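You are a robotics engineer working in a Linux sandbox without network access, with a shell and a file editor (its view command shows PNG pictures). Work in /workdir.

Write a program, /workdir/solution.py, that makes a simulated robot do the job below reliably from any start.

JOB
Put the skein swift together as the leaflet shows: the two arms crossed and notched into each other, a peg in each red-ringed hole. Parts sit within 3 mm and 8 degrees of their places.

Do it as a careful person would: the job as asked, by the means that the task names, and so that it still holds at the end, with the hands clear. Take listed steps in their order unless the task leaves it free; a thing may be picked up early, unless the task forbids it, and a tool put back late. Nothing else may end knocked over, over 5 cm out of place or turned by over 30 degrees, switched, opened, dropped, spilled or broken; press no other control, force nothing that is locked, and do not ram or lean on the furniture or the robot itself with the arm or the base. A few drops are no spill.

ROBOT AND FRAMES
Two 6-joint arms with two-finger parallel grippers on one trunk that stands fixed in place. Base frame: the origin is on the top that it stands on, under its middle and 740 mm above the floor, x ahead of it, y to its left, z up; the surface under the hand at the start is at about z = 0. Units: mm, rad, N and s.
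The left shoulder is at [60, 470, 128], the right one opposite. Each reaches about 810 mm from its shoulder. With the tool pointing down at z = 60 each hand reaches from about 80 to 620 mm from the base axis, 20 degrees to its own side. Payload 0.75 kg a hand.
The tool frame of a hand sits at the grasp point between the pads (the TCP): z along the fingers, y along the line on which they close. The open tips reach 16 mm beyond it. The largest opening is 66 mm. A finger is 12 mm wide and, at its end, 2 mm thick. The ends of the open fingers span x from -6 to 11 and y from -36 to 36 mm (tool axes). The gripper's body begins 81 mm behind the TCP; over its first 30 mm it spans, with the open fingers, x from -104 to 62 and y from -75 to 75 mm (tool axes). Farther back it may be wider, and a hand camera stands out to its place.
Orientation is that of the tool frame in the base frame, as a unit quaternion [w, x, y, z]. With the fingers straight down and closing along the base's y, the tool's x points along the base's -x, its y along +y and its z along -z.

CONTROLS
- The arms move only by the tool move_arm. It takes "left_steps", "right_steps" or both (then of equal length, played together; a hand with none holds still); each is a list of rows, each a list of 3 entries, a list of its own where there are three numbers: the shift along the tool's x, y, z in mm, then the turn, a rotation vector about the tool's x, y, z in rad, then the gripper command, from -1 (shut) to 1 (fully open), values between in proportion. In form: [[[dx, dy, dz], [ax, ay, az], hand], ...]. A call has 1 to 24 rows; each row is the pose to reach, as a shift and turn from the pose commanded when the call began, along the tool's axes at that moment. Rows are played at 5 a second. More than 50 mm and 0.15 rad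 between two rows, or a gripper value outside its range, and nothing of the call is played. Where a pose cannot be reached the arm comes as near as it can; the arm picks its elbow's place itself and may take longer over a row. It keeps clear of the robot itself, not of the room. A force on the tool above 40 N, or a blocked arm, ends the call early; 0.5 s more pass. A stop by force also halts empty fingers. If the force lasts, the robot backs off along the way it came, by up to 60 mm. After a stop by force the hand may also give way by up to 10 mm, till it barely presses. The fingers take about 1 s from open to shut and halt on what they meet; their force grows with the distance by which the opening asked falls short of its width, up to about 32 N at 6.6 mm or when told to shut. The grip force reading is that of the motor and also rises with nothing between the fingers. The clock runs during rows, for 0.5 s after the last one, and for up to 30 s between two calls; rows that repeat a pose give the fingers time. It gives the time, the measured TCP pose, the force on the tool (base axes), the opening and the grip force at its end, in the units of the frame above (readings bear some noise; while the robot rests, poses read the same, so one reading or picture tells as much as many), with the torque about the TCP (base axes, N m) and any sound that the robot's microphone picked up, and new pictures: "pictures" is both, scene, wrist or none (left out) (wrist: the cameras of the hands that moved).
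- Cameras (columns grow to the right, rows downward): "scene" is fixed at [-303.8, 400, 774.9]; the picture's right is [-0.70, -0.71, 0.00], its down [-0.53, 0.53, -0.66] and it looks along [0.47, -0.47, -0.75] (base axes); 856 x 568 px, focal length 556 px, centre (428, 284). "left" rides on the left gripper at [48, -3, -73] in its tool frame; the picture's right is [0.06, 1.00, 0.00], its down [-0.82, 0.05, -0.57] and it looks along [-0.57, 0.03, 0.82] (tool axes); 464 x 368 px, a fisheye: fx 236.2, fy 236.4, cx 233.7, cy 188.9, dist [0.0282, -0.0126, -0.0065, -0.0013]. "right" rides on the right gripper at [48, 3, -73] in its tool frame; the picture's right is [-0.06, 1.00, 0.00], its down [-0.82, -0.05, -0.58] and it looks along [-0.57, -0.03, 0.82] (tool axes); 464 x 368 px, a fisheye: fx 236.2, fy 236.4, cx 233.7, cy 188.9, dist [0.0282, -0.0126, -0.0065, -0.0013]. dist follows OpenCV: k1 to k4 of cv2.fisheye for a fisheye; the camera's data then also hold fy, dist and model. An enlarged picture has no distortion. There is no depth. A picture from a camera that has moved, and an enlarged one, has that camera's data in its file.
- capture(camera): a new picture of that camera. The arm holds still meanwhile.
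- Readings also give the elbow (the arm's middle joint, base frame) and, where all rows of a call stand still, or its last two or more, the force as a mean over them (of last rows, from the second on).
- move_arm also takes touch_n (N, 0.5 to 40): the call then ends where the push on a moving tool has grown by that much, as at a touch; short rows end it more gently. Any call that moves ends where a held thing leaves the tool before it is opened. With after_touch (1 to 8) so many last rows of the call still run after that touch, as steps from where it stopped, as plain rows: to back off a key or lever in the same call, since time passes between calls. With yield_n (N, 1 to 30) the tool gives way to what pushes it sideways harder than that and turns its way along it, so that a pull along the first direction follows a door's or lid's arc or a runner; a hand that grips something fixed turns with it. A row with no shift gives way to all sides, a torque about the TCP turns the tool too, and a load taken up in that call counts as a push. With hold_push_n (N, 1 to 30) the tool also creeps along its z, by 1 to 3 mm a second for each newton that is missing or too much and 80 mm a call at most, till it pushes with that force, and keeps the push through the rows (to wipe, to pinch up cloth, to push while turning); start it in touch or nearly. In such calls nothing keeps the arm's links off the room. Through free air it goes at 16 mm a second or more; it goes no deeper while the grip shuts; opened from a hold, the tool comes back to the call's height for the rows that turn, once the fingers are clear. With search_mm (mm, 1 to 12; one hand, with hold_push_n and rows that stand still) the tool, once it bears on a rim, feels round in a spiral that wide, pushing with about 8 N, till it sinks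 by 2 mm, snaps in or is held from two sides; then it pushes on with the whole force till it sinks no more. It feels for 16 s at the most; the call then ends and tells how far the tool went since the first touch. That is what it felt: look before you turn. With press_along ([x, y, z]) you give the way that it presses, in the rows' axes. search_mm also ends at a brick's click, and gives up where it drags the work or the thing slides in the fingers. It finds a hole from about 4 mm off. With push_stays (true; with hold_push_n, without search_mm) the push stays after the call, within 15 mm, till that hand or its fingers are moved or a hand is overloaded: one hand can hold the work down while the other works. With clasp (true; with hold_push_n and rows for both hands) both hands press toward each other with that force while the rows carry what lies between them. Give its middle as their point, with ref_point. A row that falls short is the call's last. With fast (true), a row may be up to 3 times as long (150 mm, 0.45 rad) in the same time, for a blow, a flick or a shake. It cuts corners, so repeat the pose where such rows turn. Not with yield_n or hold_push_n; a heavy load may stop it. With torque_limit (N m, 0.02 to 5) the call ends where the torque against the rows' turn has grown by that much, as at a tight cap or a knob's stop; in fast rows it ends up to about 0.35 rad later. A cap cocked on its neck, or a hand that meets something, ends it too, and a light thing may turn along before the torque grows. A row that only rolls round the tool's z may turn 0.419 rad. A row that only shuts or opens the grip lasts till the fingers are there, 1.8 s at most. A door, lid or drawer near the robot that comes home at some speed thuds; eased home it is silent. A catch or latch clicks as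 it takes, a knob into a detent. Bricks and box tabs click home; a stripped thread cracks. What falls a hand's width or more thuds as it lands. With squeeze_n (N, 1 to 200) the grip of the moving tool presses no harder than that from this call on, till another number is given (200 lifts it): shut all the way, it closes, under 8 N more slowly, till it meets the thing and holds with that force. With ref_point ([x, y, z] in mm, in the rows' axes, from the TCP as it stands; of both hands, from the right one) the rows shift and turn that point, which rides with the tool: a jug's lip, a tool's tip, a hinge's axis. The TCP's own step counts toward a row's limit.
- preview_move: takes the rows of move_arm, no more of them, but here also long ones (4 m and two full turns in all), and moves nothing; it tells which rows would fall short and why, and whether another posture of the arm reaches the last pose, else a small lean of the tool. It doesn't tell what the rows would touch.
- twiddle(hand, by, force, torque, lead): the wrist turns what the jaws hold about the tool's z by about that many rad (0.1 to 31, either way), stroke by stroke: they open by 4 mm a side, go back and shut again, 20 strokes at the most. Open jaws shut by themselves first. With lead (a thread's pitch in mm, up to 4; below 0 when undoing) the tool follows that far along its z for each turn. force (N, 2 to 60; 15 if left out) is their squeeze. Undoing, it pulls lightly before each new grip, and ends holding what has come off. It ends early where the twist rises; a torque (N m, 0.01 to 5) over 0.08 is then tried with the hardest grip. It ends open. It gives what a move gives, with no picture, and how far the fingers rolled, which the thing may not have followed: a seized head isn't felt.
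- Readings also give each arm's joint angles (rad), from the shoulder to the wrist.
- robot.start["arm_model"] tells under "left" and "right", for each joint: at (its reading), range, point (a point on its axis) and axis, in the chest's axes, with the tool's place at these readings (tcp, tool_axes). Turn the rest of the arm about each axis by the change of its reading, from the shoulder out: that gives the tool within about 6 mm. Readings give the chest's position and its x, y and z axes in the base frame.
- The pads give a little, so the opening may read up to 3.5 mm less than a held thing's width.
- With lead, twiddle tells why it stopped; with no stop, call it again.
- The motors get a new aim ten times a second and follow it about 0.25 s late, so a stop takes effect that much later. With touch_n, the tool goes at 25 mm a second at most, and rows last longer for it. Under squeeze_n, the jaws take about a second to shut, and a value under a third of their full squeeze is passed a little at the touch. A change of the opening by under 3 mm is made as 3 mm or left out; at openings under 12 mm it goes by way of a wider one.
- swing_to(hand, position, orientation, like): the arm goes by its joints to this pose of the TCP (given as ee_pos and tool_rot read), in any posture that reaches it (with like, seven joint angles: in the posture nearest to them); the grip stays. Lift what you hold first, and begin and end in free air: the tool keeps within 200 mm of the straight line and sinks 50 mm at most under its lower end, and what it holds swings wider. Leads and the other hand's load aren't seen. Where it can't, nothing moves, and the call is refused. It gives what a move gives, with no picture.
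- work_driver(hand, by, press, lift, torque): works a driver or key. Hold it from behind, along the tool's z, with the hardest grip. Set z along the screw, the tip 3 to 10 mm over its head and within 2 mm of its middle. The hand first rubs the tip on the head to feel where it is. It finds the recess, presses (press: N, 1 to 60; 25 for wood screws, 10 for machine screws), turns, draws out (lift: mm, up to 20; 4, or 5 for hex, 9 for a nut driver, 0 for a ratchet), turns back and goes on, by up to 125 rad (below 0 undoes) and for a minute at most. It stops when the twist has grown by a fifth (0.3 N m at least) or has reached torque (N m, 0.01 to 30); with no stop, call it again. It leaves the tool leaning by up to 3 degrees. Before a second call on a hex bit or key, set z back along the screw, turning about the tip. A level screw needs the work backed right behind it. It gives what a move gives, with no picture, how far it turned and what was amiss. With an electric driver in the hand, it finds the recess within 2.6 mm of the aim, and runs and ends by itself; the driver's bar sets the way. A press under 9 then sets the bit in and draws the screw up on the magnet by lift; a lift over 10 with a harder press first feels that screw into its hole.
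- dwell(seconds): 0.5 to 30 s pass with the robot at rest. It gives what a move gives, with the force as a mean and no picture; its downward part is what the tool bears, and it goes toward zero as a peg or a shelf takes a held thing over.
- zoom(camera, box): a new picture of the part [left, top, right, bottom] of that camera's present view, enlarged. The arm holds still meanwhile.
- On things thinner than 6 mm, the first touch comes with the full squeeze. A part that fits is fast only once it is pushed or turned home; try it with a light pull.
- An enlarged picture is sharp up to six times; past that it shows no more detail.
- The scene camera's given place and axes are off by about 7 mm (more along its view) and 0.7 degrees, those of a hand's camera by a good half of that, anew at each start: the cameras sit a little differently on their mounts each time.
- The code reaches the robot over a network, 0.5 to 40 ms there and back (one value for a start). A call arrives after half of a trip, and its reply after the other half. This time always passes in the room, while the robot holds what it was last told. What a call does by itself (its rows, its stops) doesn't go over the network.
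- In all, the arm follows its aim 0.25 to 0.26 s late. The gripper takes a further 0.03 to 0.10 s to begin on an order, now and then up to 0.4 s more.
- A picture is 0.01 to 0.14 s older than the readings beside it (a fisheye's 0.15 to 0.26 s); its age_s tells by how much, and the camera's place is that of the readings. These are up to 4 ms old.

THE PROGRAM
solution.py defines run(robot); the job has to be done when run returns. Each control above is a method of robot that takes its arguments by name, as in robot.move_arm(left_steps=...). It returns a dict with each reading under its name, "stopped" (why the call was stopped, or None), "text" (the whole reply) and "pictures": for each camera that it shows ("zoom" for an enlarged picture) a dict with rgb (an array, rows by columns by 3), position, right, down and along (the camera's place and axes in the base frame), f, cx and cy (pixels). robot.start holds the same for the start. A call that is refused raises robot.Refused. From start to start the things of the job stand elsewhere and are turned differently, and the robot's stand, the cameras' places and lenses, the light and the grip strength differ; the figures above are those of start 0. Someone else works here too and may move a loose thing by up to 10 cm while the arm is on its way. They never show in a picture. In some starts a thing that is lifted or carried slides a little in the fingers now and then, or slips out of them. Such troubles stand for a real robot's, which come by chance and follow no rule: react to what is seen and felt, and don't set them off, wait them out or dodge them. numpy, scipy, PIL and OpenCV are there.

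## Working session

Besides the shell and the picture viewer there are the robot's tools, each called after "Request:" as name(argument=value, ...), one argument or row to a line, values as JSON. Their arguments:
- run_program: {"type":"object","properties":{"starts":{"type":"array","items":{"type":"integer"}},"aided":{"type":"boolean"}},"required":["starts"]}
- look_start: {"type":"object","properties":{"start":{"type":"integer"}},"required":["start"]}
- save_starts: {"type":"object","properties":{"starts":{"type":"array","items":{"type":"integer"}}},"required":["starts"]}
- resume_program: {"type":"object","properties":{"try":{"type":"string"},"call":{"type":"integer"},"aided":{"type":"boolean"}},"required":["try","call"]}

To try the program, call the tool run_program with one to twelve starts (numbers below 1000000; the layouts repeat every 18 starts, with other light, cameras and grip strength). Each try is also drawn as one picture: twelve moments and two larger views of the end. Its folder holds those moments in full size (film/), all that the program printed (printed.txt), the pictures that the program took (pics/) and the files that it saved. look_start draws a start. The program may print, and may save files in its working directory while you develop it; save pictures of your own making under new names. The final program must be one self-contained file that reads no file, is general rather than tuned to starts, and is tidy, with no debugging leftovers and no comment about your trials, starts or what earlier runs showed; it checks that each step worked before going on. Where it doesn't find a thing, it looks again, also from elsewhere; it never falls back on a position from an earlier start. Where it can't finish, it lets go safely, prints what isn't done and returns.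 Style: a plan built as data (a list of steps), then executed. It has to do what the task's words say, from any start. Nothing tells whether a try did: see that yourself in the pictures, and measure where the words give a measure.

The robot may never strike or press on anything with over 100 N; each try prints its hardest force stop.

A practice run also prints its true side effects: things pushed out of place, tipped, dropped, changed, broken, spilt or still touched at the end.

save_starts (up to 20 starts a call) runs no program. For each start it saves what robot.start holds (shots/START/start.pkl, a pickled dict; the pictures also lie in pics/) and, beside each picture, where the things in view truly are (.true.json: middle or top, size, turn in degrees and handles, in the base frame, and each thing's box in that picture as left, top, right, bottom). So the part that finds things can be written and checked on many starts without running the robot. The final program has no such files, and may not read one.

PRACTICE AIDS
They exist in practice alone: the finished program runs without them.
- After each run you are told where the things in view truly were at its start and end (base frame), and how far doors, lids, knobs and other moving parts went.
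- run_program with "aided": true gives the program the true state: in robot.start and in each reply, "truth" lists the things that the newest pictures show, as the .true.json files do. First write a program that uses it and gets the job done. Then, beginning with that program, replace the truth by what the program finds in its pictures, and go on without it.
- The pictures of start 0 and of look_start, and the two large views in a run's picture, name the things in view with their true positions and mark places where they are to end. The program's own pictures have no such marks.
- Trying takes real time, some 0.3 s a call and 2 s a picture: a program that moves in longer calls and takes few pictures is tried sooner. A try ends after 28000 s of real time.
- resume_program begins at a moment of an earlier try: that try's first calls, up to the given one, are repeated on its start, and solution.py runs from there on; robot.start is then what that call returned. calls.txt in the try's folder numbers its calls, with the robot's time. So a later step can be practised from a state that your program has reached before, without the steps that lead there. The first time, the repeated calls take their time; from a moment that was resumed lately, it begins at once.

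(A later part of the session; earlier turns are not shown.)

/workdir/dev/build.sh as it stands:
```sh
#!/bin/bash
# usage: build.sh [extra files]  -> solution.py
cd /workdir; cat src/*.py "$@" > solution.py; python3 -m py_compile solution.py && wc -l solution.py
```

```bash
cd /workdir && cat src/d_steps.py
```

```text
# ---------------------------------------------------------------- putting a part in its place

class Seat:
    """Where one of parts belongs: at place on base.

    Coming down, the part's point mate meets the base entry mm above that; from stand_off the camera sees both.
    """

    def __init__(self, parts, base, place, mate, entry, stand_off, keyed=False):
        self.parts, self.base, self.place, self.mate = parts, base, place, np.array(mate, float)
        self.entry, self.stand_off, self.keyed = entry, np.array(stand_off, float), keyed
        self.mouth = np.r_[place.t[:2], base.top]

    @property
    def part(self):
        """The part that sits in it, if any."""
        return next((part for part in self.parts if part.base is self.base and np.linalg.norm(part.place.t - self.place.t) < 30), None)

    def goal(self):
        return upright(self.base.pose, self.mouth) @ self.place

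    def miss(self, pose):
        """Where the mating point of a part with this pose is, counted from where it belongs."""
        return pose(self.mate) - self.goal()(self.mate)

    def holds(self, fit):
        """Whether a part that was seen like this sits in the seat."""
        goal = self.goal()
        askew = abs(np.sin(fit.pose.yaw - goal.yaw)) if self.keyed else 0
        return np.abs(self.miss(fit.pose)).max() < 3.0 + fit.spread and angle_between(fit.pose.axis, goal.axis) < 8 * DEG and askew < 0.1


class Fitting:
    """Putting a hand's load into a seat, under the eye of that hand's camera."""
    HOVER = 8.0

    def __init__(self, table, hand, seat, spin):
        self.table, self.hand, self.part, self.seat, self.spin = table, hand, hand.load, seat, spin

    def tool(self, offset):
        """The tool pose that has the part at an offset from its place."""
        return self.seat.goal() @ self.spin @ Pose(None, offset) @ self.part.place.inv()

    def posture(self, height):
        return self.hand.inverse(self.tool(height * UP))

    def watch(self):
        """See the part and its seat in one picture; returns how far it is from its place."""
        part, seat = self.part, self.seat
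        view = self.hand.look(np.vstack([part.pose(part.close_up), seat.goal()(part.seat_view)]))
        if not (self.table.track(view, part) and self.table.track(view, seat.base, seat.mouth)):
            raise Trouble(f"the {part.name} and the {seat.base.name} cannot both be seen")
        return seat.miss(part.pose)

    def onto_seat(self):
        """The posture that has the part right at the mouth of its seat, changing only the shoulder and the fine joints."""
        seat, goal = self.seat, self.seat.goal() @ self.spin
        joints, aim = [WAIST, WRIST_PITCH, SHOULDER] + [WRIST_ROLL] * seat.keyed, goal(seat.mate) + (seat.entry - 1) * UP

        def error(angles):
            q[joints] = angles
            pose = self.hand.forward(q) @ self.part.place
            return np.r_[pose(seat.mate) - aim, [60 * wrap(pose.yaw - goal.yaw)] * seat.keyed]

        q = self.hand.q
        q[joints] = least_squares(error, q[joints], x_scale=0.01).x
        return q

    def line_up(self):
        """Nudge the hovering part sideways until a turn of the shoulder alone would bring it down into its seat."""
        hand, mate = self.hand, self.seat.mate
        self.watch()
        hand.relax()
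        for tolerance in (0.7, 0.8, 0.9, 1.0, 1.2):
            q = self.onto_seat()
            q[SHOULDER] = hand.q[SHOULDER]
            if np.linalg.norm(((hand.forward(q) @ self.part.place)(mate) - self.part.pose(mate))[:2]) < tolerance:
                break
            hand.move(q, 3.0)
            hand.relax()

    def enter(self, widest):
        """Set the part on the mouth of its seat with a light push and stir it there until it sinks in."""
        hand, q = self.hand, self.hand.q
        q[SHOULDER] = self.onto_seat()[SHOULDER] + 4.0 / np.linalg.norm((hand.pose.t - hand.shoulder)[:2])
        hand.move(q, 3.0, may_touch=True)
        for radius in (0.5, 1.2, 2.0, 3.0, 4.0, np.inf):
            if self.watch()[2] < self.seat.entry - 2.2:
                return True
            if radius > widest:
                return False
            hand.stir(self.onto_seat(), self.part.place(self.seat.mate), radius)

    def lower(self):
        """Bring the part down in its seat, bit by bit; False if it gets stuck on the way."""
        height, stalls = self.seat.miss(self.part.pose)[2], 0
        while height > 2.0 and stalls < 3:
            q = self.posture(max(height - 10, -2 - stalls))
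            self.hand.move(q, 3.0, may_touch=True)
            if stalls:
                self.hand.stir(q, self.part.place(self.seat.mate), 1.0)
            before, height = height, self.watch()[2]
            stalls += height > before - 1.5
        return height <= 2.0

    def run(self):
        hand, above = self.hand, self.seat.entry + self.HOVER
        hand.move(self.posture(above + 8), 12.0)
        for attempt in range(4):
            self.watch()
            hand.move(self.posture(above), 6.0)
            self.line_up()
            if self.enter(self.part.stir_reach + attempt) and self.lower():
                return
            hand.move(hand.inverse(hand.pose.shifted((above + 8 - self.seat.miss(self.part.pose)[2]) * UP)), 6.0)
        raise Trouble(f"the {self.part.name} does not go in")


# ---------------------------------------------------------------- the steps of the job

LOOKOUTS = [(65, 0.0), (45, 0.5), (80, 1.0), (20, 0.8)]
HEADINGS = np.arange(0, 360, 5) * DEG
TURNS = np.arange(-36, 37)
TURNED_TO = (np.arange(len(HEADINGS))[:, None] + TURNS) % len(HEADINGS)
Way = namedtuple("Way", "strain hand part spin grip")


class Job(Table):
    """The actions that the plan is made of."""

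    def __init__(self, robot):
        super().__init__(robot)
        self.on_pin = Seat([self.dark], self.foot, Pose.flat(0, 0, SEAT_HEIGHT), (0, 0, 0), PIN_TOP - SEAT_HEIGHT, (0, 50, 18))
        self.across = Seat([self.pale], self.dark, Pose.flat(0, 0, 0, np.pi / 2), (0, 0, ARM_HEIGHT / 2),
                           PIN_TOP - SEAT_HEIGHT - ARM_HEIGHT / 2, (0, 45, 20), keyed=True)
        self.rings = [Seat(self.pegs, arm, Pose.flat(x, 0, ARM_HEIGHT - TENON), (0, 0, 0), TENON, (-15, 32, 25))
                      for arm in (self.dark, self.pale) for x in both(RING_AT)]
        self.seats = [self.on_pin, self.across] + self.rings
        self.surveyed, self.inspected, self.missing = False, False, []

    # -- finding things

    def lookout(self, hand, index):
        """Look down on the table from high up."""
        inward, far = LOOKOUTS[index]
        self.travel(hand, PARKED + (-hand.sign * inward * DEG, 0.3 * far, -0.35 * far, 0, 0, 0))

    def survey(self):
        """Find everything, and let each hand learn how it truly stands."""
        for hand in self.hands:
            q = hand.q
            while hand.forward(q).t[2] < 350:
                q[SHOULDER] -= 0.02
            hand.move(q)
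            hand.move(PARKED)
        things = [self.foot, self.dark, self.pale, self.block, self.leaflet]
        view = self.scene()
        for thing in things:
            self.search(view, thing)
        for index, hand in itertools.product(range(len(LOOKOUTS)), self.hands):
            if index == 0 or any(thing.lost for thing in things):
                self.lookout(hand, index)
                if hand.mount is hand.given_mount:
                    hand.find_mount()
                view = hand.look()
                for thing in things:
                    if thing.lost or not self.spot(view, thing, 45):
                        self.search(view, thing)
                    self.reconcile()
        missing = [thing.name for thing in things[:4] if thing.lost]
        if missing:
            raise Trouble("not found: " + ", ".join(missing))
        for hand in self.hands[::-1]:
            for view in self.views_of(hand, self.foot.pose(35 * UP), (230, 190)):
                self.spot(view, self.foot, 30)
                self.reconcile()
        self.surveyed = True

    def views_of(self, hand, point, distances, points=None):
        """Go and see a point from several sides, one for each distance."""
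        taken = []
        for distance in distances:
            if self.go_and_face(hand, point, distance, taken):
                taken.append(hand.pose)
                yield hand.look(points)

    def views_round(self, point):
        """Ever more pictures of the table: first those that are to be had at once, then from near a point, then from all over."""
        hand = self.active
        yield hand.look()
        yield self.scene()
        yield from self.views_of(hand, point, (240, 200))
        for index, other in itertools.product(range(len(LOOKOUTS)), [] if hand.load else self.hands):
            self.lookout(other, index)
            yield other.look()
            yield self.scene()

    def search_block(self, view, peg):
        """Look for a dropped peg where its colour does not tell: in the hole that it was over, or lying on the block."""
        rest, block = view.without([hull for other in self.known([peg]) if other in self.pegs for hull in other.hulls(3)]), self.block.pose
        holes = [block @ Pose.flat(x, y, BLOCK_HEIGHT - TENON) for x, y in BLOCK_HOLES] + [seat.goal() for seat in self.rings]
        standing = min(holes, key=lambda hole: np.linalg.norm((hole.t - peg.pose.t)[:2])) @ rocked(x=(-8, 0, 8), y=(-8, 0, 8))
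        lying = block @ Pose.flat(0, 0, BLOCK_HEIGHT, peg.turns) @ peg.at_rest.shifted((-PEG_LENGTH / 2, 0, 0))
        for guesses, slack in ((standing, 12), (lying, 56)):
            fit = match(rest, peg.shape, guesses, slack, self.others([peg]))
            if fit.support > 0.75 and fit.count > 30:
                peg.move_to(None, fit.pose)
                return True
        return False

    def seek(self, thing):
        return any(self.search(view, thing) or thing in self.pegs and view.hand and self.search_block(view, thing)
                   for view in self.views_round(thing.pose.t * (1, 1, 0)))

    def locate(self, hand, thing):
        """See a thing afresh from where the hand is; if it has gone from its place, start over."""
        before, view = thing.pose, hand.look(np.vstack(thing.hulls(45)))
        if not self.spot(view, thing, 45):
            self.missing.append(thing.root)
        elif np.linalg.norm(thing.pose.t - before.t) < 25:
            return view
        raise Trouble(f"the {thing.name} is not where it was")

    # -- choosing

    def picking_strain(self, hand, part, grip):
        """The strain of taking a part with a grip, for each of its spins; the fingers should close level."""
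        tools = upright(part.pose, part.pivot) @ part.spins @ grip
        at, before = (self.strain(hand, poses, part.opening, touching=(part, part.base, "table"), room=15.0)
                      for poses in (tools, tools @ Pose(None, -60 * UP)))
        slant = np.abs(tools.R[:, 2, 1])
        return np.where(slant < 0.3, at + 0.3 * before + (slant / 0.1) ** 2, np.inf)

    def seating_strain(self, hand, part, hold, seat, goals):
        """The strain of bringing a held part to each of the goals, in each of its spins."""
        poses = Pose(goals.R[..., None, :, :], goals.t[..., None, :]) @ part.spins
        touching = (seat.base, self.foot, self.dark, self.pale, "table")
        return sum(share * self.strain(hand, poses.shifted(UP * height) @ hold.inv(), part.opening, part, hold, touching=touching)
                   for share, height in ((0.7, 0.0), (0.3, seat.entry + 25)))

    def pickings(self, parts):
        """For each hand and grip the best way to take one of the parts; one that is held comes first, then one that has strayed."""
        for hand in self.hands:
            if hand.load in parts:
                return [Way(0.0, hand, hand.load, Pose(), hand.load.place.inv())]
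        ways, loose = [], [part for part in self.known() if part in parts and part.base in (None, self.block)]
        for hand, (grip, reluctance) in itertools.product(self.hands, parts[0].grasps if loose else []):
            strains = [(self.picking_strain(hand, part, grip) + reluctance - 10 * (part.base is None), part) for part in loose]
            strain, part = min(strains, key=lambda item: item[0].min())
            if np.isfinite(strain.min()):
                ways.append(Way(strain.min(), hand, part, part.spins[strain.argmin()], grip))
        return ways

    def total_strain(self, way, seat, goals):
        return way.strain + self.seating_strain(way.hand, way.part, way.grip.inv(), seat, goals).min(-1)

    def turning_strain(self, *bars):
        """The strain of each of TURNS from each of HEADINGS, given the bars' poses at these; infinite where they would hit something."""
        cross = [self.dark, self.pale] + self.foot.family()
        solids = [solid for owner, solid in self.obstacles(self.active, None) if owner not in cross]
        gaps = np.min([(distances(poses(Arm.balls[:, :3]), solids) - Arm.balls[:, 3:]).min((1, 2)) for poses in bars], 0)
        free = (gaps > 3)[TURNED_TO] | (TURNS == 0)
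        hits = np.cumsum(~free, axis=1)
        return np.where(free & (hits == hits[:, TURNS == 0]), 3.0 * (TURNS != 0) + 0.08 * np.abs(TURNS), np.inf)

    def best_turn(self):
        """How far the cross had best be turned for the next part, so that it and all later ones are easy to put in."""
        poses, strains = {self.foot: upright(self.foot.pose) @ Pose.flat(0, 0, 0, HEADINGS)}, {}
        for seat in self.seats:
            goals = poses[seat.parts[0]] = poses[seat.base] @ (seat.part or seat).place
            if not seat.part:
                by_way = [self.total_strain(way, seat, goals) for way in self.pickings(seat.parts)]
                strains[seat] = np.min([np.full(len(HEADINGS), 100.0)] + by_way, 0)

        def eased(turning, strain):
            return (turning + strain[TURNED_TO]).min(1)

        alone, crossed = self.turning_strain(poses[self.dark]), self.turning_strain(poses[self.dark], poses[self.pale])
        rings = [strains[seat] for seat in self.rings if not seat.part]
        turning, strain = crossed[0], np.min(rings, 0)
        if not self.across.part:
            turning, strain = alone[0], strains[self.across] + sum(eased(crossed, ring) for ring in rings)
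        if not self.on_pin.part:
            turning, strain = 0.0, strains[self.on_pin] + eased(alone, strain)
        return TURNS[np.argmin(turning + strain[TURNS])] * HEADINGS[1]

    def choose(self, seats):
        """The free seat that is easiest to fill, and the way to do it."""
        options = [(self.total_strain(way, seat, seat.goal()), way, seat) for way in self.pickings(seats[0].parts)
                   for seat in seats if not seat.part]
        strain, way, seat = min(options, key=lambda option: option[0], default=(np.inf, None, None))
        if np.isinf(strain):
            raise Trouble("no hand can fetch the part and bring it to its place")
        return way, seat

    # -- handling

    def turn_cross(self, angle):
        """Push the cross round on its pin with shut fingers, by a stroke of 45 degrees at most."""
        angles, foot = np.linspace(0, np.clip(angle, -45 * DEG, 45 * DEG), 6), self.foot.pose
        pushes, ways = self.dark.pushes(angle)
        pairs = list(itertools.product(self.hands, [seat.part for seat in (self.on_pin, self.across) if seat.part]))
        strains = 0
        for turned, tools in [(a, pushes) for a in angles] + [(0, pushes.shifted(height * UP - 14 * ways)) for height in (0, 70)]:
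            self.foot.put(foot @ Pose.flat(0, 0, 0, turned))
            strains += np.array([self.strain(hand, upright(bar.pose) @ tools, 0.0, touching=(bar,)) for hand, bar in pairs])
        if np.isinf(strains.min()):
            raise Trouble("no hand can turn the cross")
        pair, best = np.unravel_index(strains.argmin(), strains.shape)
        (hand, bar), push, way = pairs[pair], pushes[best], ways[best]

        def posture(back, height):
            return hand.inverse(upright(bar.pose) @ push.shifted(height * UP - back * way))

        hand.opening = 0.0
        self.travel(hand, posture(14, 70))
        self.locate(hand, bar)
        hand.move(posture(14, 25), 12.0)
        hand.settle(posture(14, 0), 8.0)
        for step in np.diff(angles):
            self.foot.put(self.foot.pose @ Pose.flat(0, 0, 0, step))
            hand.move(posture(0, 0), 5.0, may_touch=True)
        for height in (0, 30, 70):
            hand.move(posture(12, height), 12.0)
        self.locate(hand, bar)

    def suit_heading(self):
        """Choose how the cross is to lie for the next part; if it is on the pin already, turn it there."""
        if not self.on_pin.part:
            self.foot.put(self.foot.pose @ Pose.flat(0, 0, 0, self.best_turn()))
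            return
        for _ in range(4):
            if any(hand.load for hand in self.hands) or not (angle := self.best_turn()):
                break
            self.turn_cross(angle)

    def pick(self, way):
        """Bring the fingers round a part under the eye of the hand's camera, take it and lift it."""
        _, hand, part, spin, grip = way

        def tool(back):
            return upright(part.pose, part.pivot) @ spin @ grip @ Pose(None, -back * UP)

        hand.opening = part.opening
        self.travel(hand, hand.inverse(tool(70)))
        view = self.locate(hand, part.root)
        if np.isinf(self.picking_strain(hand, part, spin @ grip)[0]):
            raise Trouble(f"there is no room to take the {part.name} this way")
        for back in (part.clear_of_tips, 0, 0, 0, None):
            if not self.track(view, part, part.pivot):
                self.missing.append(part)
                raise Trouble(f"the {part.name} was lost from sight")
            if back is None or np.abs(tool(0).local(hand.pose.t) / (2.0, 1.0, 2.5)).max() < 1:
                break
            hand.settle(hand.inverse(tool(back)), 15.0)
            view = hand.look((part.pose @ spin)(part.close_up))
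        hand.grip(0.0)
        if not part.widths[0] < hand.width < part.widths[1]:
            raise Trouble(f"the fingers did not close on the {part.name}")
        part.move_to(hand, hand.pose.inv() @ part.pose @ spin)
        hand.setbacks = 0
        hand.settle(hand.inverse(hand.pose.shifted(part.lift * UP)), 8.0)

    def see_load(self, hand):
        part = hand.load
        if not part.widths[0] < hand.width < part.widths[1]:
            raise Trouble(f"the {part.name} has left the fingers")
        if not self.track(hand.look(part.pose(part.close_up)), part, afresh=True):
            raise Trouble(f"the {part.name} cannot be made out in the fingers")

    def bring(self, hand, seat):
        """Carry the hand's load to a seat, put it in and let go."""
        part = hand.load
        self.see_load(hand)
        strain = self.seating_strain(hand, part, part.place, seat, seat.goal())
        if np.isinf(strain.min()):
            raise Trouble(f"the {part.name} cannot be brought to its place as it is held")
        fitting = Fitting(self, hand, seat, part.spins[strain.argmin()])
        stand_offs = [fitting.tool(seat.stand_off * (1, side, 1) + seat.entry * UP) for side in (1, -1)]
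        self.travel(hand, hand.inverse(min(stand_offs, key=lambda tool: self.strain(hand, tool[None])[0])))
        self.see_load(hand)
        self.locate(hand, seat.base)
        fitting.run()
        hand.grip(part.opening)
        part.move_to(seat.base, seat.place @ fitting.spin)
        hand.move(hand.inverse(hand.pose @ Pose(None, -35 * UP)), 8.0, may_touch=True)
        hand.move(hand.inverse(hand.pose @ Pose(None, -35 * UP)), 15.0)

    def check(self, seat):
        """See that a seat's part sits in it, if need be from several sides; if it does not, it counts as loose again."""
        hand, part, fit = self.active, seat.part, None
        points = np.vstack([*part.hulls(12), seat.goal()(part.seat_view)])
        for view in itertools.chain([hand.look(points)], self.views_of(hand, part.pose(part.pivot), (130, 160, 130))):
            if self.spot(view, seat.base, 20):
                fit = self.fit_near(view, [part], part.pose, 8) or fit
                if fit and seat.holds(fit):
                    return
        if fit and not part.riders:
            part.move_to(None, fit.pose)
        elif not part.riders:
            self.lose(part)
        raise Trouble(f"the {part.name} does not sit in its place")

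    def fill(self, seats):
        """Fetch a part, put it in one of the seats and see that it sits there."""
        self.inspected = False
        self.suit_heading()
        way, seat = self.choose(seats)
        if not way.hand.load:
            self.pick(way)
        self.bring(way.hand, seat)
        self.check(seat)

    def inspect(self):
        """Look over the finished swift."""
        self.go_and_face(self.active, self.foot.pose(60 * UP), 260)
        for seat in self.seats:
            self.check(seat)
        self.inspected = True

    # -- getting out of trouble

    def lose(self, part):
        part.move_to(None, part.pose)
        part.lost = True
        self.missing.append(part)

    def set_down(self, hand):
        """Lay the hand's load on a free spot of the table and let go."""
        part = hand.load
        x, y, yaw = grid(range(120, 361, 40), range(-320, 321, 40), np.arange(0, 360, 30) * DEG).T
        tools = Pose(about(2, yaw), np.c_[x, y, np.full_like(x, -1)]) @ part.place.inv()
        strain = self.strain(hand, tools, part.opening, part, part.place, touching=("table",), room=40.0)
        if np.isinf(strain.min()):
            raise Trouble(f"there is no room to lay down the {part.name}")
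        self.travel(hand, hand.inverse(tools[strain.argmin()].shifted(45 * UP)))
        hand.settle(hand.inverse(tools[strain.argmin()]), 5.0)
        hand.grip(part.opening)
        self.lose(part)
        self.rise(hand)

    def rise(self, hand):
        """Lift the hand straight up till it is clear of everything."""
        for step in range(5):
            if hand.pose.t[2] < 200 and (step < 2 or self.clearance(hand, hand.q) < 16):
                hand.move(hand.inverse(hand.pose.shifted(22 * UP)), 8.0, may_touch=True)

    def recover(self):
        """Take stock after a setback, get the working hand clear and seek what is missing.

        A part that keeps giving trouble is laid down, to be taken anew.
        """
        hand, part = self.active, self.active.load
        hand.shunned.append(hand.pose)
        hand.setbacks += 1
        hand.grip(0.0 if part else max(hand.opening, Arm.opening))
        if part and not part.widths[0] < hand.width < part.widths[1]:
            self.lose(part)
            hand.grip(part.opening)
        self.rise(hand)
        if hand.load and hand.setbacks >= part.patience:
            self.set_down(hand)
        self.missing = [thing for thing in dict.fromkeys(self.missing) if not self.seek(thing) and thing.lost]

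    def withdraw(self):
        for hand in self.hands:
            if hand.load:
                self.set_down(hand)
            self.park(hand)

    def withdrawn(self):
        return all(hand.parked and not hand.load for hand in self.hands)


# ---------------------------------------------------------------- the plan

Step = namedtuple("Step", "what do done tries")


def make_plan(job):
    def filling(what, seats, count):
        return Step(what, partial(job.fill, seats), lambda: sum(bool(seat.part) for seat in seats) >= count, 12)

    return [Step("find the parts", job.survey, lambda: job.surveyed, 3),
            filling("put the dark arm on the foot's pin", [job.on_pin], 1),
            filling("notch the pale arm into the dark one", [job.across], 1),
            *[filling(f"put peg {n} of 4 in a red-ringed hole", job.rings, n) for n in (1, 2, 3, 4)],
            Step("look over the swift", job.inspect, lambda: job.inspected, 3),
            Step("take the hands away", job.withdraw, job.withdrawn, 3)]


def attempt(what, action):
    try:
        action()
    except Exception as trouble:
        print(f"{what}: {trouble}")
        return False
    return True


def run(robot):
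    """Always do the first step that is not done; when one has used up its tries, only the last step is left."""
    job = Job(robot)
    plan = make_plan(job)
    tries = {step.what: step.tries for step in plan}
    while undone := [step for step in plan if not step.done()]:
        step = undone[0] if tries[undone[0].what] else plan[-1]
        if step.done() or not tries[step.what]:
            break
        tries[step.what] -= 1
        if not attempt(step.what, step.do):
            attempt("get clear", job.recover)
    print("Not done: " + "; ".join(step.what for step in undone) if undone else "The swift is put together.")
```

```bash
cd /workdir && cat src/c_table.py
```

```text
# ---------------------------------------------------------------- what stands on the table

def solid(centre, half, radius=0.0, R=None):
    """A box with these half sizes, widened by radius across its z: with no width of its own, a cylinder."""
    return Pose(R, centre), np.array(half, float), radius


def pillar(x, y, radius, height):
    return solid((x, y, height / 2), (0, 0, height / 2), radius)


def rod(a, b, radius):
    return solid((a + b) / 2, (0, 0, np.linalg.norm(b - a) / 2), radius, swing(UP, unit(b - a)))


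def distances(points, solids):
    """Signed distance of each point from each solid."""
    flat, columns = points.reshape(-1, 3).astype(np.float32), []
    for pose, half, radius in solids:
        x, y, z = np.abs((flat - pose.t.astype(np.float32)) @ pose.R.astype(np.float32)).T - half.astype(np.float32)[:, None]
        across = np.hypot(np.maximum(x, 0), np.maximum(y, 0)) + np.minimum(np.maximum(x, y), 0) - np.float32(radius)
        columns.append(np.hypot(np.maximum(across, 0), np.maximum(z, 0)) + np.minimum(np.maximum(across, z), 0))
    return np.stack(columns, -1).reshape(*points.shape[:-1], -1)


def upright(pose, pivot=(0, 0, 0)):
    """The pose stood exactly level about one of its points, unless it clearly leans."""
    return pose.turned(swing(pose.axis, UP), pose(pivot)) if angle_between(pose.axis, UP) < 9 * DEG else pose


def tool_down(yaw, lean):
    """Tool rotation with the fingers leaning from straight down toward yaw, and the camera on the opposite side."""
    return about(2, yaw) @ about(1, -np.asarray(lean, float)) @ np.diag([-1.0, 1, -1])


def grasp(lean, pad, point):
    """The tool's pose in a part's frame that puts a spot between the pads on a point of the part."""
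    R = tool_down(0.0, lean * DEG)
    return Pose(R, point - R @ pad)


def rocked(pivot=(0, 0, 0), x=(0,), y=(0,), z=(0,)):
    """A stack of poses: turned about a pivot by each combination of these angles, in degrees about x, y and z."""
    x, y, z = grid(x, y, z).T * DEG
    R = about(2, z) @ about(1, y) @ about(0, x)
    return Pose(R, pivot - R @ pivot)


class Thing:
    """A loose thing. It is at place on its base, which is another thing, a hand, or None for the table.

    looks, turns and least_score serve to search for it, wobble to find it again and sways to follow it. tilt_error says
    how well a picture tells its tilt about x and y. stay names the time that it has spent at one place.
    """
    shape = looks = solids = tilt_error = None
    turns, least_score, at_rest, wobble, sways = np.zeros(1), 0.8, Pose(), rocked(), rocked()
    stays = itertools.count()

    def __init__(self, name):
        self.name, self.base, self.place, self.riders = name, None, Pose(), []
        self.lost, self.stay = True, None

    @property
    def pose(self):
        return self.base.pose @ self.place if self.base else self.place

    @property
    def root(self):
        return self.base.root if isinstance(self.base, Thing) else self

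    def family(self):
        """Itself and all that sits on it."""
        return [self] + [member for rider in self.riders for member in rider.family()]

    def put(self, pose):
        """Note where it was seen; what it sits on and what sits on it go along."""
        if isinstance(self.base, Thing):
            self.base.put(pose @ self.place.inv())
        else:
            self.place = self.base.pose.inv() @ pose if self.base else pose

    def move_to(self, base, place):
        if self.base:
            self.base.riders.remove(self)
        if base:
            base.riders.append(self)
        self.base, self.place, self.lost, self.stay = base, place, False, next(self.stays)

    def hulls(self, margin):
        """Points round each of its solids."""
        corners = grid([-1, 0, 1], [-1, 0, 1], both(1))[:, None]
        return [(self.pose @ pose)((corners * half + circle_points((0, 0, 0), radius + margin, 99)[0]).reshape(-1, 3))
                for pose, half, radius in self.solids]

    def could_be(self, view, pose, others):
        return True


class Foot(Thing):
    shape, looks, least_score, tilt_error, top = FOOT, FOOT_LOOKS, 0.7, (0.6, 0.6), PIN_TOP
    solids = [pillar(0, 0, FOOT_RADIUS, 16), pillar(0, 0, 19, SEAT_HEIGHT), pillar(0, 0, 4, PIN_TOP)]


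class Block(Thing):
    shape, looks, least_score, tilt_error = BLOCK, BLOCK_LOOKS, 1.0, (1.0, 1.0)
    turns, wobble = np.arange(0, 180, 10) * DEG, rocked(z=[-10, -5, 0, 5, 10, 80, 85, 90, 95, 100])
    solids = [solid((0, 0, BLOCK_HEIGHT / 2), (55, 60, BLOCK_HEIGHT / 2))]


class Leaflet(Thing):
    shape, looks, least_score, tilt_error = LEAFLET, LEAFLET_LOOKS, 0.65, (3.0, 3.0)
    turns, wobble = np.arange(0, 360, 6) * DEG, rocked(z=[-4, 0, 4])
    solids = [solid(LEAFLET.face((0, 0, 150)), (218, 5, 158), R=LEAFLET.face.R), solid((0, 45, 85), (130, 55, 85))]


class Arm(Thing):
    """A bar of the swift. It is held beside its notch, so that the camera looks down on its middle hole."""
    looks, tilt_error, top = ARM_LOOKS, (4.0, 0.6), ARM_HEIGHT
    turns, wobble = np.arange(0, 180, 3) * DEG, rocked(z=range(-9, 10, 3))
    solids = [solid((0, 0, ARM_HEIGHT / 2), (ARM_LENGTH / 2, ARM_WIDTH / 2, ARM_HEIGHT / 2))]
    balls = np.array([(x, y, 10, 11.5) for x in np.linspace(-151, 151, 19) for y in (-6, 6)])
    spins = Pose.flat(0, 0, 0, [0, np.pi])
    grasps = [(grasp(lean, (3.5, 0, 9), (30, 0, 12.5)), 0.0) for lean in (-25, -12, 0, 12, 25)]
    pivot, opening, widths, clear_of_tips, lift, stir_reach, patience = (0, 0, ARM_HEIGHT), 48.0, (25, 33), 24.0, 45.0, 4.0, 3
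    sways = rocked(pivot, y=range(-12, 13, 3), z=range(-6, 7, 3))
    close_up, seat_view = grid([-75, 160], both(25), [ARM_HEIGHT]), grid([0], both(130), [ARM_HEIGHT])

    def __init__(self, name, tone):
        super().__init__(name)
        self.shape, self.tone = ARMS[tone], tone

    def could_be(self, view, pose, others):
        """Its rings have to be red, and its wood of the right tone: the dark one is reddish even where it glares."""
        _, redness, _ = colours_at(view, pose(ARM_LOOKS[0][2]), others)
        _, a, b = colours_at(view, pose(ARM_LOOKS[2][2]), others)
        dark = 2 * np.sum(a > 0.45 * b - 2.5) > len(a)
        return 2 * np.sum(redness > 24) >= len(redness) and dark == (self.tone == "dark")

    def pushes(self, sense):
        """Tool poses in its frame with the shut fingers against a side, to turn it in that sense, and the way that each pushes."""
        yaw, lean, x = grid(range(0, 360, 30), (-20, 0, 20, 35), both(80, 140)).T
        R, ways = tool_down(yaw * DEG, lean * DEG), np.outer(np.sign(x * sense), (0, 1, 0))
        tools = Pose(R, np.c_[x, 0 * x, 0 * x + 7] - 45 * ways - R @ (3.5, 0, 14))
        tips = np.vstack([FINGER_BALLS, FINGER_BALLS * (1, -1, 1, 1)])
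        gaps = (distances(tools(tips[:, :3]), self.solids)[..., 0] - tips[:, 3]).min(1, keepdims=True)
        return tools.shifted(gaps * ways), ways


class Peg(Thing):
    """A peg. It is held with a leaning hand, so that the camera sees its tenon: by its knob, or if need be by its shaft."""
    shape, looks, at_rest = PEG, LYING_PEG_LOOKS, Pose(about(1, 88 * DEG), (0, 0, 8.4))
    turns = np.arange(0, 360, 10) * DEG
    solids = [pillar(0, 0, 10.9, PEG_LENGTH)]
    balls = np.array([(0, 0, 4, 4.5)] + [(0, 0, z, 10.5) for z in (20, 38, 56, 75)])
    spins = Pose.flat(0, 0, 0, np.arange(0, 360, 15) * DEG)
    grasps = ([(grasp(lean, (3.5, 0, -1), (0, 0, 77)), 0.0) for lean in (22, 31, 40)] +
              [(grasp(lean, (3.5, 0, 10), (0, 0, 48)), 5.0) for lean in (55, 65)])
    pivot, opening, widths, clear_of_tips, lift, stir_reach, patience = (0, 0, 77), 42.0, (7, 24), 28.0, 35.0, 2.0, 6
    wobble = sways = rocked(pivot, x=range(-12, 13, 3), y=range(-28, 29, 4))
    close_up, seat_view = grid(both(22), both(22), [-5, PEG_LENGTH]), grid(both(45), both(45), [TENON])

    def put(self, pose):
        """It has play in its hole, so it does not take its base along."""
        self.place = self.base.pose.inv() @ pose if self.base else pose


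Sighting = namedtuple("Sighting", "arm stay reading R t tilt_error")


class Table:
    """The robot's picture of the table: what stands where, and how its arms get past it."""

    def __init__(self, robot):
        self.robot = robot
        self.hands = [Hand(robot, "left"), Hand(robot, "right")]
        self.foot, self.block, self.leaflet = Foot("foot"), Block("peg block"), Leaflet("leaflet")
        self.dark, self.pale = Arm("dark arm", "dark"), Arm("pale arm", "pale")
        self.pegs = [Peg(f"peg {i + 1}") for i in range(4)]
        for peg, (x, y) in zip(self.pegs, BLOCK_HOLES):
            peg.move_to(self.block, Pose.flat(x, y, BLOCK_HEIGHT - TENON))
        self.things = [self.foot, self.dark, self.pale, self.block, self.leaflet] + self.pegs
        self.fixtures = [pillar(0, 0, 54, 110), rod(np.array([0.0, 0, 80]), np.array([-230.0, 0, 780]), 36)]
        for hand in self.hands:
            x, y, _ = hand.shoulder
            self.fixtures += [pillar(x, y, 117, 55), pillar(x, y, 82, 100), solid((x - 120, y, 32), (85, 55, 32))]
        self.sightings, self.anchors, self.places, self.scene_shift = [], {}, {}, np.zeros(2)
        self.active = self.hands[0]
        self.chance = np.random.default_rng(0)

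    def known(self, but=()):
        return [thing for thing in self.things if not thing.root.lost and thing not in but]

    # -- keeping clear

    def obstacles(self, hand, load):
        """(owner, solid) of everything that this hand could run into; the other arm makes way unless it holds a part."""
        found = [("table", solid((0, 0, -50), (3e3, 3e3, 50))), (hand, pillar(*hand.shoulder[:2], 62, 190))]
        found += [("fixture", fixture) for fixture in self.fixtures]
        for other in self.hands:
            if other is not hand:
                _, fore, tool = other.links(other.q if other.load else PARKED)
                found += [(other, part) for part in (pillar(*other.shoulder[:2], 62, 190), rod(other.shoulder, fore.t, 50),
                                                     rod(fore.t, tool(-HAND_LENGTH * UP), 55), rod(tool(-240 * UP), tool(20 * UP), 115))]
        return found + [(thing, (thing.pose @ pose, half, radius)) for thing in self.known([load, hand.load])
                        for pose, half, radius in thing.solids]

    def clearance(self, hand, q, opening=None, load=None, hold=None, touching=()):
        """How far the arm and a load are from anything, in each posture; fingers and load may be at the touching things.

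        With no opening given, the hand is taken as it is now.
        """
        if opening is None:
            opening, load, hold = max(hand.width, hand.opening), hand.load, hand.load and hand.load.place
        centres, radii = hand.balls(q, opening)
        tips = len(radii) - 2 * len(FINGER_BALLS)
        if load:
            centres = np.concatenate([centres, (hand.forward(q) @ hold)(load.balls[:, :3])], -2)
            radii = np.r_[radii, load.balls[:, 3]]
        owners, solids = zip(*self.obstacles(hand, load))
        gaps = distances(centres, solids) - radii[:, None].astype(np.float32)
        gaps[..., :len(UPPER_BALLS), owners.index(hand)] = np.inf
        gaps[..., tips:, [i for i, owner in enumerate(owners) if owner in touching]] = np.inf
        return gaps.min((-1, -2))

    def strain(self, hand, tools, *carrying, touching=(), room=25.0):
        """How awkward each tool pose is for this hand; infinite if it cannot be had."""
        q = hand.inverse(tools)
        wrist = tools.t - HAND_LENGTH * tools.axis - hand.shoulder
        span, spare = np.linalg.norm(wrist, axis=-1), np.minimum(q - JOINT_LOW, JOINT_HIGH - q)
        possible = (span < 602) & (spare > 0).all(-1)
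        gap = np.full(span.shape, -1.0)
        if possible.any():
            gap[possible] = self.clearance(hand, q[possible], *carrying, touching=touching)
        excess = [(span - 588) / 5, (span - 545) / 22, (span - 400) / 200, (170 - np.linalg.norm(wrist[..., :2], axis=-1)) / 40,
                  (0.3 - spare.min(-1)) / 0.12, (5 - gap) / 1.5, 3 * (1 - gap / room), np.abs(q[..., 3]) / 0.8, np.abs(q[..., WRIST_ROLL]) / 4]
        excess += [(2 - np.linalg.norm(tools.R - bad.R, axis=(-1, -2)) / 0.4) * (np.linalg.norm(tools.t - bad.t, axis=-1) < 110)
                   for bad in hand.shunned]
        return np.where(gap > 0, sum(np.maximum(x, 0) ** 2 for x in excess), np.inf)

    def route(self, hand, goal):
        """Postures to pass through on the way to goal, well clear of everything; less room will do only right by its ends."""
        start, ends = hand.q, np.array([hand.q, goal])
        end_gaps, end_points = self.clearance(hand, ends), hand.forward(ends)(2.5 * PROBE)
        travel = np.linalg.norm(np.diff(hand.balls(np.linspace(start, goal, 9), 0)[0], axis=0), axis=-1).max(1).sum()
        share = np.linspace(0, 1, int(np.clip(travel / 22, 8, 36)))[:, None]

        def rate(vias):
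            """The cost of each way, and by how much it falls short of ample and of bare room."""
            knots = np.concatenate([np.tile(start, (len(vias), 1, 1)), vias, np.tile(goal, (len(vias), 1, 1))], 1)
            q = knots[:, :-1, None] + share * np.diff(knots, axis=1)[:, :, None]
            gaps, tools = self.clearance(hand, q), hand.forward(q)
            away = np.linalg.norm(tools(2.5 * PROBE)[..., None, :, :] - end_points, axis=-1).max(-1)
            allowed = (end_gaps - 1.5 + 0.3 * away).min(-1)
            ample, fair, bare = (np.maximum(np.minimum(allowed, room) - gaps, 0).max((1, 2)) for room in (30, 17, 5))
            stride = np.linalg.norm(np.diff(knots, axis=1) * (500, 500, 350, 150, 200, 120), axis=-1)[..., None] / len(share)
            height = tools.t[..., 2] / 300 if hand.load else 0
            return (stride * (1 + height + (np.maximum(32 - gaps, 0) / 6) ** 2)).sum((1, 2)) + 300 * fair, ample, bare

        straight = np.linspace(start, goal, 4)[None, 1:3]
        if not rate(straight)[1][0]:
            return [goal]
        raised = np.array([(0, -up, -bend, 0, up + bend, 0) for up in (0, 0.15, 0.35, 0.6, 0.9) for bend in (0.2, 0, -0.3, -0.6)])
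        vias = np.concatenate([straight + raised[:, None], ends + raised[:, None]])
        for spread in (0.3, 0.2, 0.15, 0.1, 0.05, 0.0):
            vias = np.clip(vias, JOINT_LOW, JOINT_HIGH)
            cost, _, bare = rate(vias)
            best = vias[np.argsort(cost)[:4]]
            vias = np.concatenate([best, np.repeat(best, 7, 0) + self.chance.normal(0, spread, (28, 2, 6)) * (0.6, 0.6, 1, 1, 1, 1.5)])
        if bare[cost.argmin()] > 1:
            hand.shunned.append(hand.forward(goal))
            raise Trouble(f"there is no free way for the {hand.side} arm")
        return [*best[0], goal]

    def travel(self, hand, q):
        """Take a hand to posture q, after the other one has got out of its way."""
        for other in self.hands:
            if other is not hand and not other.load:
                self.park(other)
        self.active = hand
        for posture in self.route(hand, q):
            hand.move(posture, 20.0 if hand.load else 30.0)

    def park(self, hand):
        if not hand.parked:
            self.active = hand
            for posture in self.route(hand, PARKED):
                hand.move(posture, 30.0)

    def go_and_face(self, hand, point, distance, unlike=()):
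        """Bring the hand's camera to look at a point from some distance, turned otherwise than the unlike tool poses."""
        yaws, leans = np.meshgrid(np.arange(0, 360, 20) * DEG, np.array([-25, -12, 0, 15, 30]) * DEG)
        R = tool_down(yaws.ravel(), leans.ravel())
        tools = Pose(R, point - R @ (hand.mount.t + distance * unit(np.array([-0.3, 0, 1]))))
        cost = self.strain(hand, tools, room=60.0)
        for earlier in unlike:
            cost += 6 * np.maximum(1.2 - np.linalg.norm(rotvec_of(R @ earlier.R.T), axis=1), 0)
        if np.isinf(cost.min()):
            return False
        self.travel(hand, hand.inverse(tools[cost.argmin()]))
        return True

    # -- seeing

    def scene(self):
        """A new picture of the scene camera, enlarged round the table."""
        box = View(self.robot.start["pictures"]["scene"]).box_round(grid([-400, 700], both(480), [0, 250]))
        view = View(self.robot.zoom(camera="scene", box=box)["pictures"]["zoom"])
        view.pose = view.pose.shifted(np.r_[self.scene_shift, 0])
        view.hide_balls(np.linspace((0, 0, 30), (-230, 0, 780), 40), np.r_[48, 45, 40, np.full(37, 26)])
        for hand in self.hands:
            view.hide_balls(*hand.balls(hand.q, hand.width))
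        return view

    def others(self, members):
        return [(other.shape, other.pose) for other in self.known(members)]

    def learn(self):
        """Fit both arms' joint offsets, and where things stood in each stay, to all that was seen.

        They stand level on the table, and the scene camera has their places right but for a common shift.
        """
        arm, stay, readings, R, t, tilt_errors = map(np.array, zip(*self.sightings))
        stays = sorted({*stay, *self.anchors})
        anchors = np.array([self.anchors.get(key, (np.nan, np.nan)) for key in stays])
        index, far = np.searchsorted(stays, stay), np.linalg.norm(t, axis=1, keepdims=True)
        shoulders = np.array([hand.shoulder - self.hands[0].shoulder for hand in self.hands])

        def seen(offsets):
            return (self.hands[0].forward(readings + offsets[arm]) @ Pose(R, t)).shifted(shoulders[arm])

        def misses(x):
            shift, places, poses = x[12:14], x[14:].reshape(-1, 2), seen(x[:12].reshape(2, 6) * OFFSET_SPREAD)
            errors = np.c_[poses.t[:, 2:] / (2 + 0.004 * far), poses.R[:, 2, 1::-1] / (tilt_errors * DEG),
                           (poses.t[:, :2] - places[index]) / (1.5 + 0.015 * far)]
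            return np.r_[errors.ravel(), np.nan_to_num(anchors + shift - places).ravel() / 5, shift / 12, x[:12]]

        offsets, places = np.array([hand.offsets for hand in self.hands]), anchors + self.scene_shift
        places[index] = seen(offsets).t[:, :2]
        x = np.r_[(offsets / OFFSET_SPREAD).ravel(), self.scene_shift, places.ravel()]
        for loss in ("soft_l1", "cauchy"):
            x = least_squares(misses, x, loss=loss, f_scale=2.0, x_scale=np.r_[np.ones(12), np.full(len(x) - 12, 5)], max_nfev=15).x
        for hand, offsets in zip(self.hands, x[:12].reshape(2, 6)):
            hand.offsets = offsets * OFFSET_SPREAD
        self.scene_shift, self.places = x[12:14], dict(zip(stays, x[14:].reshape(-1, 2)))

    def reconcile(self):
        """Put each thing where all sightings together have it."""
        for thing in self.known():
            if thing.stay in self.places:
                thing.put(Pose.flat(*self.places[thing.stay], 0, thing.pose.yaw))

    def accept(self, view, thing, pose):
        """Take a pose as seen; a thing that stands on the table also teaches the arms their joint offsets."""
        hand = view.hand
        if hand is None:
            pose = pose.shifted((view.eye - pose.t) * (thing.at_rest.t[2] - pose.t[2]) / (view.eye[2] - pose.t[2]))
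            self.anchors[thing.stay] = pose.t[:2] - self.scene_shift
        elif thing.tilt_error and thing.base is None:
            seen = hand.pose.inv() @ pose
            self.sightings.append(Sighting(self.hands.index(hand), thing.stay, hand.reading, seen.R, seen.t, thing.tilt_error))
            self.learn()
            view.pose, pose = hand.pose @ hand.mount, hand.pose @ seen
        thing.put(pose)

    def fit_near(self, view, members, guess, slack):
        """The fit of a thing, and of the riders listed after it, within slack of a guess; None if it does not show there."""
        thing, others = members[0], self.others(members)
        shape = Group([(member.shape, thing.pose.inv() @ member.pose) for member in members])
        fit = match(view, shape, guess @ thing.wobble, slack, others)
        good = fit.support > 0.6 and fit.count > 40 and abs(fit.pose.t[2] - guess.t[2]) < 28
        return fit if good and (thing.base or thing.could_be(view, fit.pose, others)) else None

    def spot(self, view, thing, slack):
        """Find a thing, with the pegs in it, within slack of where it is thought to be."""
        fit = self.fit_near(view, [thing] + [peg for peg in thing.riders if peg in self.pegs], upright(thing.pose), slack)
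        if fit:
            self.accept(view, thing, fit.pose)
        return bool(fit)

    def search(self, view, thing):
        """Look all over a picture for a thing and what sits on it."""
        members, laden = thing.family(), thing.riders and not thing.lost
        looks = [(name, weight, (thing.pose.inv() @ member.pose)(points)) for member in members
                 if member is thing or member not in self.pegs for name, weight, points in member.looks]
        rest = view.without([hull for other in self.known(members) for hull in other.hulls(3)])
        places = likely_places(rest, looks, thing.pose.yaw + np.arange(-45, 45, 3) * DEG if laden else thing.turns)
        fits = [(score, self.fit_near(view, members, guess @ thing.at_rest, 12)) for score, guess in places if score > thing.least_score]
        fits = [(score * fit.support, fit.pose) for score, fit in fits if fit]
        if fits:
            thing.move_to(None, thing.pose)
            self.accept(view, thing, max(fits, key=lambda item: item[0])[1])
        return bool(fits)

    def track(self, view, thing, pivot=(0, 0, 0), afresh=False):
        """Follow a thing that has hardly moved near its pivot; a held one may have slid or swung between the fingers."""
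        others, held = self.others([thing]), thing.base in self.hands
        guess = thing.pose if held else upright(thing.pose, pivot)
        fit = refine([view], thing.shape, guess, (12, 6, 3, 2), others, (2, 2, 3), 4.0)
        if afresh or fit.support < 0.72:
            plane = thing.base.pose.R @ about(0, np.pi / 2) if held else np.eye(3)
            fit = max(fit, match(view, thing.shape, guess @ thing.sways, 12, others, plane), key=lambda found: found.support)
        found = fit.support > 0.55 and fit.count > 30
        if found:
            thing.put(fit.pose)
        return found
```

```bash
cd /workdir && cat src/b_robot.py; dev/build.sh dev/hook.py
```

```text
# ---------------------------------------------------------------- the arms

ELBOW, FOREARM, HAND_LENGTH = np.array([60.0, 0.0, 300.0]), 300.0, 199.8
JOINT_LOW = np.array([-3.0, -1.78, 0.1, -3.0, 0.15, -3.0])
JOINT_HIGH = np.array([3.0, 1.19, 3.0, 3.0, 2.15, 3.0])
DEAD_BAND = np.array([0.002, 0.012, 0.008, 0.004, 0.005, 0.004])
OFFSET_SPREAD = np.array([0.6, 0.6, 0.6, 2.0, 1.2, 2.5]) * DEG
PARKED = np.array([0.0, -0.15, 1.3, 0.0, 2.05, 0.0])
WAIST, SHOULDER, WRIST_PITCH, WRIST_ROLL = 0, 1, 4, 5
FULL_OPENING = 66.0
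FINGER_EDGE = np.array([(18.0, 18.3, -28.5), (8.9, 0, 15.6), (-1.6, 0, 15.7), (-10.7, 2.1, -15.5)])
FINGER_ROOT = np.array([(-25.0, 1, -72), (-25, 150, -72), (26, 150, -44), (26, 28, -42)])
RAIL = np.array([(-10.0, -200, -69), (-10, 200, -69), (-10, 200, -105), (-10, -200, -105)])

# The links as balls (x, y, z, radius) in their own frames; a finger's y is counted from its pad.
UPPER_BALLS = np.array([(0, 0, z, 30) for z in range(90, 290, 35)] + [(5, 0, 295, 38), (55, 0, 300, 48)], float)
FORE_BALLS = np.array([(0, 0, z, 32) for z in range(40, 170, 32)] + [(0, 0, z, 46) for z in (200, 235, 270, 300)], float)
BODY_BALLS = np.array([(0, 0, -165, 42), (5, 0, -125, 44), (48, 0, -73, 16), (-45, 0, -112, 28), (-84, 0, -108, 36)] +
                      [(x, y, -98, 26) for x in (-2, 34) for y in (-50, -17, 17, 50)] + [(10, y, -100, 22) for y in (-80, 80)], float)
FINGER_BALLS = np.array([(3.5, 2, 10, 6.5), (3.5, 4.5, 0, 8.5), (3.5, 8, -13, 13), (3, 13, -32, 20), (2, 17, -58, 25)])


class Trouble(Exception):
    """Something did not go as intended; the step may be tried again."""


class Fingers(Shape):
    """The edges of both fingers that the hand's own camera sees, placed by a pose in the tool frame."""

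    def __init__(self, opening, frame):
        self.lines = [frame.local((FINGER_EDGE + (0, opening / 2, 0)) * (1, side, 1))[::side] for side in (1, -1)]

    def outline(self, eye, step):
        return join([line_points(a, b, 1.0) for line in self.lines for a, b in zip(line, line[1:])])


class Hand:
    """One arm with its gripper and camera.

    Joint angles q are true ones: the motors' readings plus offsets that are learnt from what the camera sees.
    """

    def __init__(self, robot, side):
        start = robot.start
        self.robot, self.side, self.sign = robot, side, 1 if side == "left" else -1
        self.shoulder = Pose(np.transpose(start["chest axes"]), start["chest position"])((60.0, 470.0 * self.sign, 0))
        self.read(start)
        self.aim, self.aim_lost, self.offsets = self.reading, np.zeros(6, bool), np.zeros(6)
        self.lags = np.array([-DEAD_BAND, DEAD_BAND])
        self.opening = FULL_OPENING
        self.lens = View(start["pictures"][side])
        self.mount = self.given_mount = self.forward(self.reading).inv() @ self.lens.pose
        self.riders, self.shunned, self.setbacks = [], [], 0

    # -- kinematics

    def links(self, q):
        """Poses of the upper arm, the forearm and the tool, for one posture or a stack of them."""
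        q = np.moveaxis(q, -1, 0)
        upper = Pose(about(2, q[0]) @ about(1, q[1]), self.shoulder)
        fore = upper @ Pose(about(1, q[2]), ELBOW)
        wrist = fore @ Pose(about(2, q[3]) @ about(1, q[4]) @ about(2, q[5]), FOREARM * UP)
        return upper, fore, wrist @ Pose(None, HAND_LENGTH * UP)

    def forward(self, q):
        return self.links(q)[2]

    def inverse(self, tool):
        """Elbow-up postures for tool poses; out of reach, the stretched arm points at them."""
        x, y, z = np.moveaxis(tool.t - HAND_LENGTH * tool.axis - self.shoulder, -1, 0)
        upper, crank = np.linalg.norm(ELBOW), np.arctan2(ELBOW[0], ELBOW[2])
        waist, slope, span = np.arctan2(y, x), np.arctan2(np.hypot(x, y), z), np.sqrt(x * x + y * y + z * z)
        rise = slope - np.arccos(np.clip((upper ** 2 + span ** 2 - FOREARM ** 2) / (2 * upper * span), -1, 1)) - crank
        fall = slope + np.arccos(np.clip((FOREARM ** 2 + span ** 2 - upper ** 2) / (2 * FOREARM * span), -1, 1))
        M = (about(2, waist) @ about(1, fall)).swapaxes(-1, -2) @ tool.R
        return np.stack([waist, rise, fall - rise, np.arctan2(M[..., 1, 2], M[..., 0, 2]),
                         np.arccos(np.clip(M[..., 2, 2], -1, 1)), np.arctan2(M[..., 2, 1], -M[..., 2, 0])], -1)

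    def balls(self, q, opening):
        """Centres and radii of balls that cover the arm; those of the fingers come last."""
        fingers = [(FINGER_BALLS + (0, opening / 2, 0, 0)) * (1, side, 1, 1) for side in (1, -1)]
        groups = [UPPER_BALLS, FORE_BALLS, np.vstack([BODY_BALLS, *fingers])]
        centres = [link(group[:, :3]) for link, group in zip(self.links(q), groups)]
        return np.concatenate(centres, -2), np.vstack(groups)[:, 3]

    @property
    def q(self):
        return self.reading + self.offsets

    @property
    def pose(self):
        return self.forward(self.q)

    @property
    def load(self):
        return self.riders[0] if self.riders else None

    @property
    def parked(self):
        return np.abs(self.q - PARKED).max() < 0.15

    # -- moving

    def read(self, reply):
        w, x, y, z = reply[self.side + "_tool_rot"]
        self.reading = self.inverse(Pose(Rotation.from_quat([x, y, z, w]).as_matrix(), reply[self.side + "_ee_pos"]))
        self.width = reply[self.side + "_width"]

    def play(self, aims):
        """Send joint aims to the arm, as rows of tool poses."""
        for first in range(0, len(aims), 24):
            batch = aims[first:first + 24]
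            steps = self.forward(self.aim).inv() @ self.forward(batch)
            grip = float(2 * self.opening / FULL_OPENING - 1)
            rows = [[t.tolist(), turning.tolist(), grip] for t, turning in zip(steps.t, rotvec_of(steps.R))]
            reply = self.robot.move_arm(**{self.side + "_steps": rows})
            self.read(reply)
            self.aim = batch[-1]
            if reply["stopped"] or "out of reach" in reply["text"]:
                self.aim, self.aim_lost = self.reading.copy(), np.ones(6, bool)
                raise Trouble(reply["stopped"] or f"the {self.side} arm cannot get there")

    def move(self, q, pace=28.0, may_touch=False):
        """Go straight through joint space to q, at most pace mm a row.

        Friction makes a joint trail its aim. How far it does so each way is learnt from slow, free moves.
        """
        change, before = q - self.q, self.reading
        moving, way = np.abs(change) > 0.0008, ((change > 0).astype(int), np.arange(6))
        goal = np.where(moving, q - self.offsets + self.lags[way], self.aim)
        start = goal - change * moving
        course = self.forward(np.linspace(start, goal, 17))
        speed = max(np.linalg.norm(np.diff(course.t, axis=0), axis=1).max() / pace,
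                    np.linalg.norm(rotvec_of(course.R[:-1].swapaxes(1, 2) @ course.R[1:]), axis=1).max() / (pace / 240))
        strides = np.ones(int(np.ceil(16 * speed)) + 2)
        strides[[0, -1]] = 0.4
        share = np.r_[np.cumsum(strides) / strides.sum(), 1]
        self.play(start + share[:, None] * (goal - start))
        if not may_touch and pace < 25:
            shortfall = (q - self.q) * moving
            found = self.aim_lost & moving & ((self.reading - before) * np.sign(change) > 0.01)
            self.aim, self.aim_lost = self.aim - shortfall * found, self.aim_lost & ~found
            self.lags[way] += 0.5 * shortfall * ~found

    def settle(self, q, pace=28.0):
        """Move to q, then make up for what the soft joints fell short."""
        self.move(q, pace)
        for _ in range(2):
            if np.linalg.norm(self.pose.t - self.forward(q).t) > 2.0:
                self.move(np.where(np.abs(q - self.q) > 0.4 * DEAD_BAND, q, self.q), pace)

    def stir(self, q, point, radius):
        """Circle a point that rides on the tool round where posture q has it, while the other joints keep their push."""
        joints, centre = [WAIST, WRIST_PITCH], self.aim.copy()
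        centre[joints] = (q - self.offsets + self.lags.mean(0))[joints]
        levers = np.linalg.norm(self.forward(q + 1e-3 * np.eye(6)[joints])(point[None])[:, 0] - self.forward(q)(point), axis=1) / 1e-3
        angles = np.arange(11) * np.pi / 4
        aims = np.tile(centre, (len(angles) + 2, 1))
        aims[:-2, joints] += np.c_[np.cos(angles), np.sin(angles)] * (radius / levers + DEAD_BAND[joints])
        self.play(aims)

    def relax(self):
        """Put each aim in the middle of its joint's friction, so that no joint is about to slip."""
        self.play(np.tile(self.reading + self.lags.mean(0), (2, 1)))

    def grip(self, opening):
        self.opening = opening
        self.play(np.tile(self.aim, (4, 1)))

    # -- seeing

    def look(self, points=None):
        """A new picture of the hand's camera: the whole view, or enlarged round the given points."""
        self.lens.pose = self.pose @ self.mount
        box = None if points is None else self.lens.box_round(points)
        if box is None or np.hypot(box[2] - box[0], box[3] - box[1]) > 400:
            picture = self.robot.capture(camera=self.side)["pictures"][self.side]
        else:
            picture = self.robot.zoom(camera=self.side, box=box)["pictures"]["zoom"]
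        view = View(picture, self)
        self.reading = self.inverse(view.pose @ self.given_mount.inv())
        tool = self.pose
        view.pose = tool @ self.mount
        view.hide(tool(RAIL))
        for side in (1, -1):
            view.hide(tool((np.vstack([FINGER_EDGE, FINGER_ROOT]) + (0, self.width / 2, 0)) * (1, side, 1)))
        return view

    def find_mount(self):
        """Learn how the camera truly sits on the hand from where the open fingers show in its picture."""
        views = [self.lens, View(self.robot.capture(camera=self.side)["pictures"][self.side])]
        fingers = Fingers(FULL_OPENING, self.given_mount)
        shifts = np.array(list(itertools.product(np.arange(-10, 10.1, 1.0), repeat=3)))
        darker_inside = 0
        for view in views:
            view.pose = Pose()
            points, _, normals = contour(view, fingers, Pose())
            pixels = view.project(points[::2] + shifts[:, None])
            inside, outside = (view.sample(view.lab[..., 0], pixels + k * normals[::2]) for k in (2, -2))
            darker_inside += np.tanh((outside - inside) / 15).mean(1)
        fit = refine(views, fingers, Pose(None, shifts[darker_inside.argmax()]), (3, 2, 2), give=(0.25,) * 3, shift=4.0)
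        if fit.support > 0.5:
            self.mount = self.given_mount @ fit.pose.inv()
1797 solution.py
```

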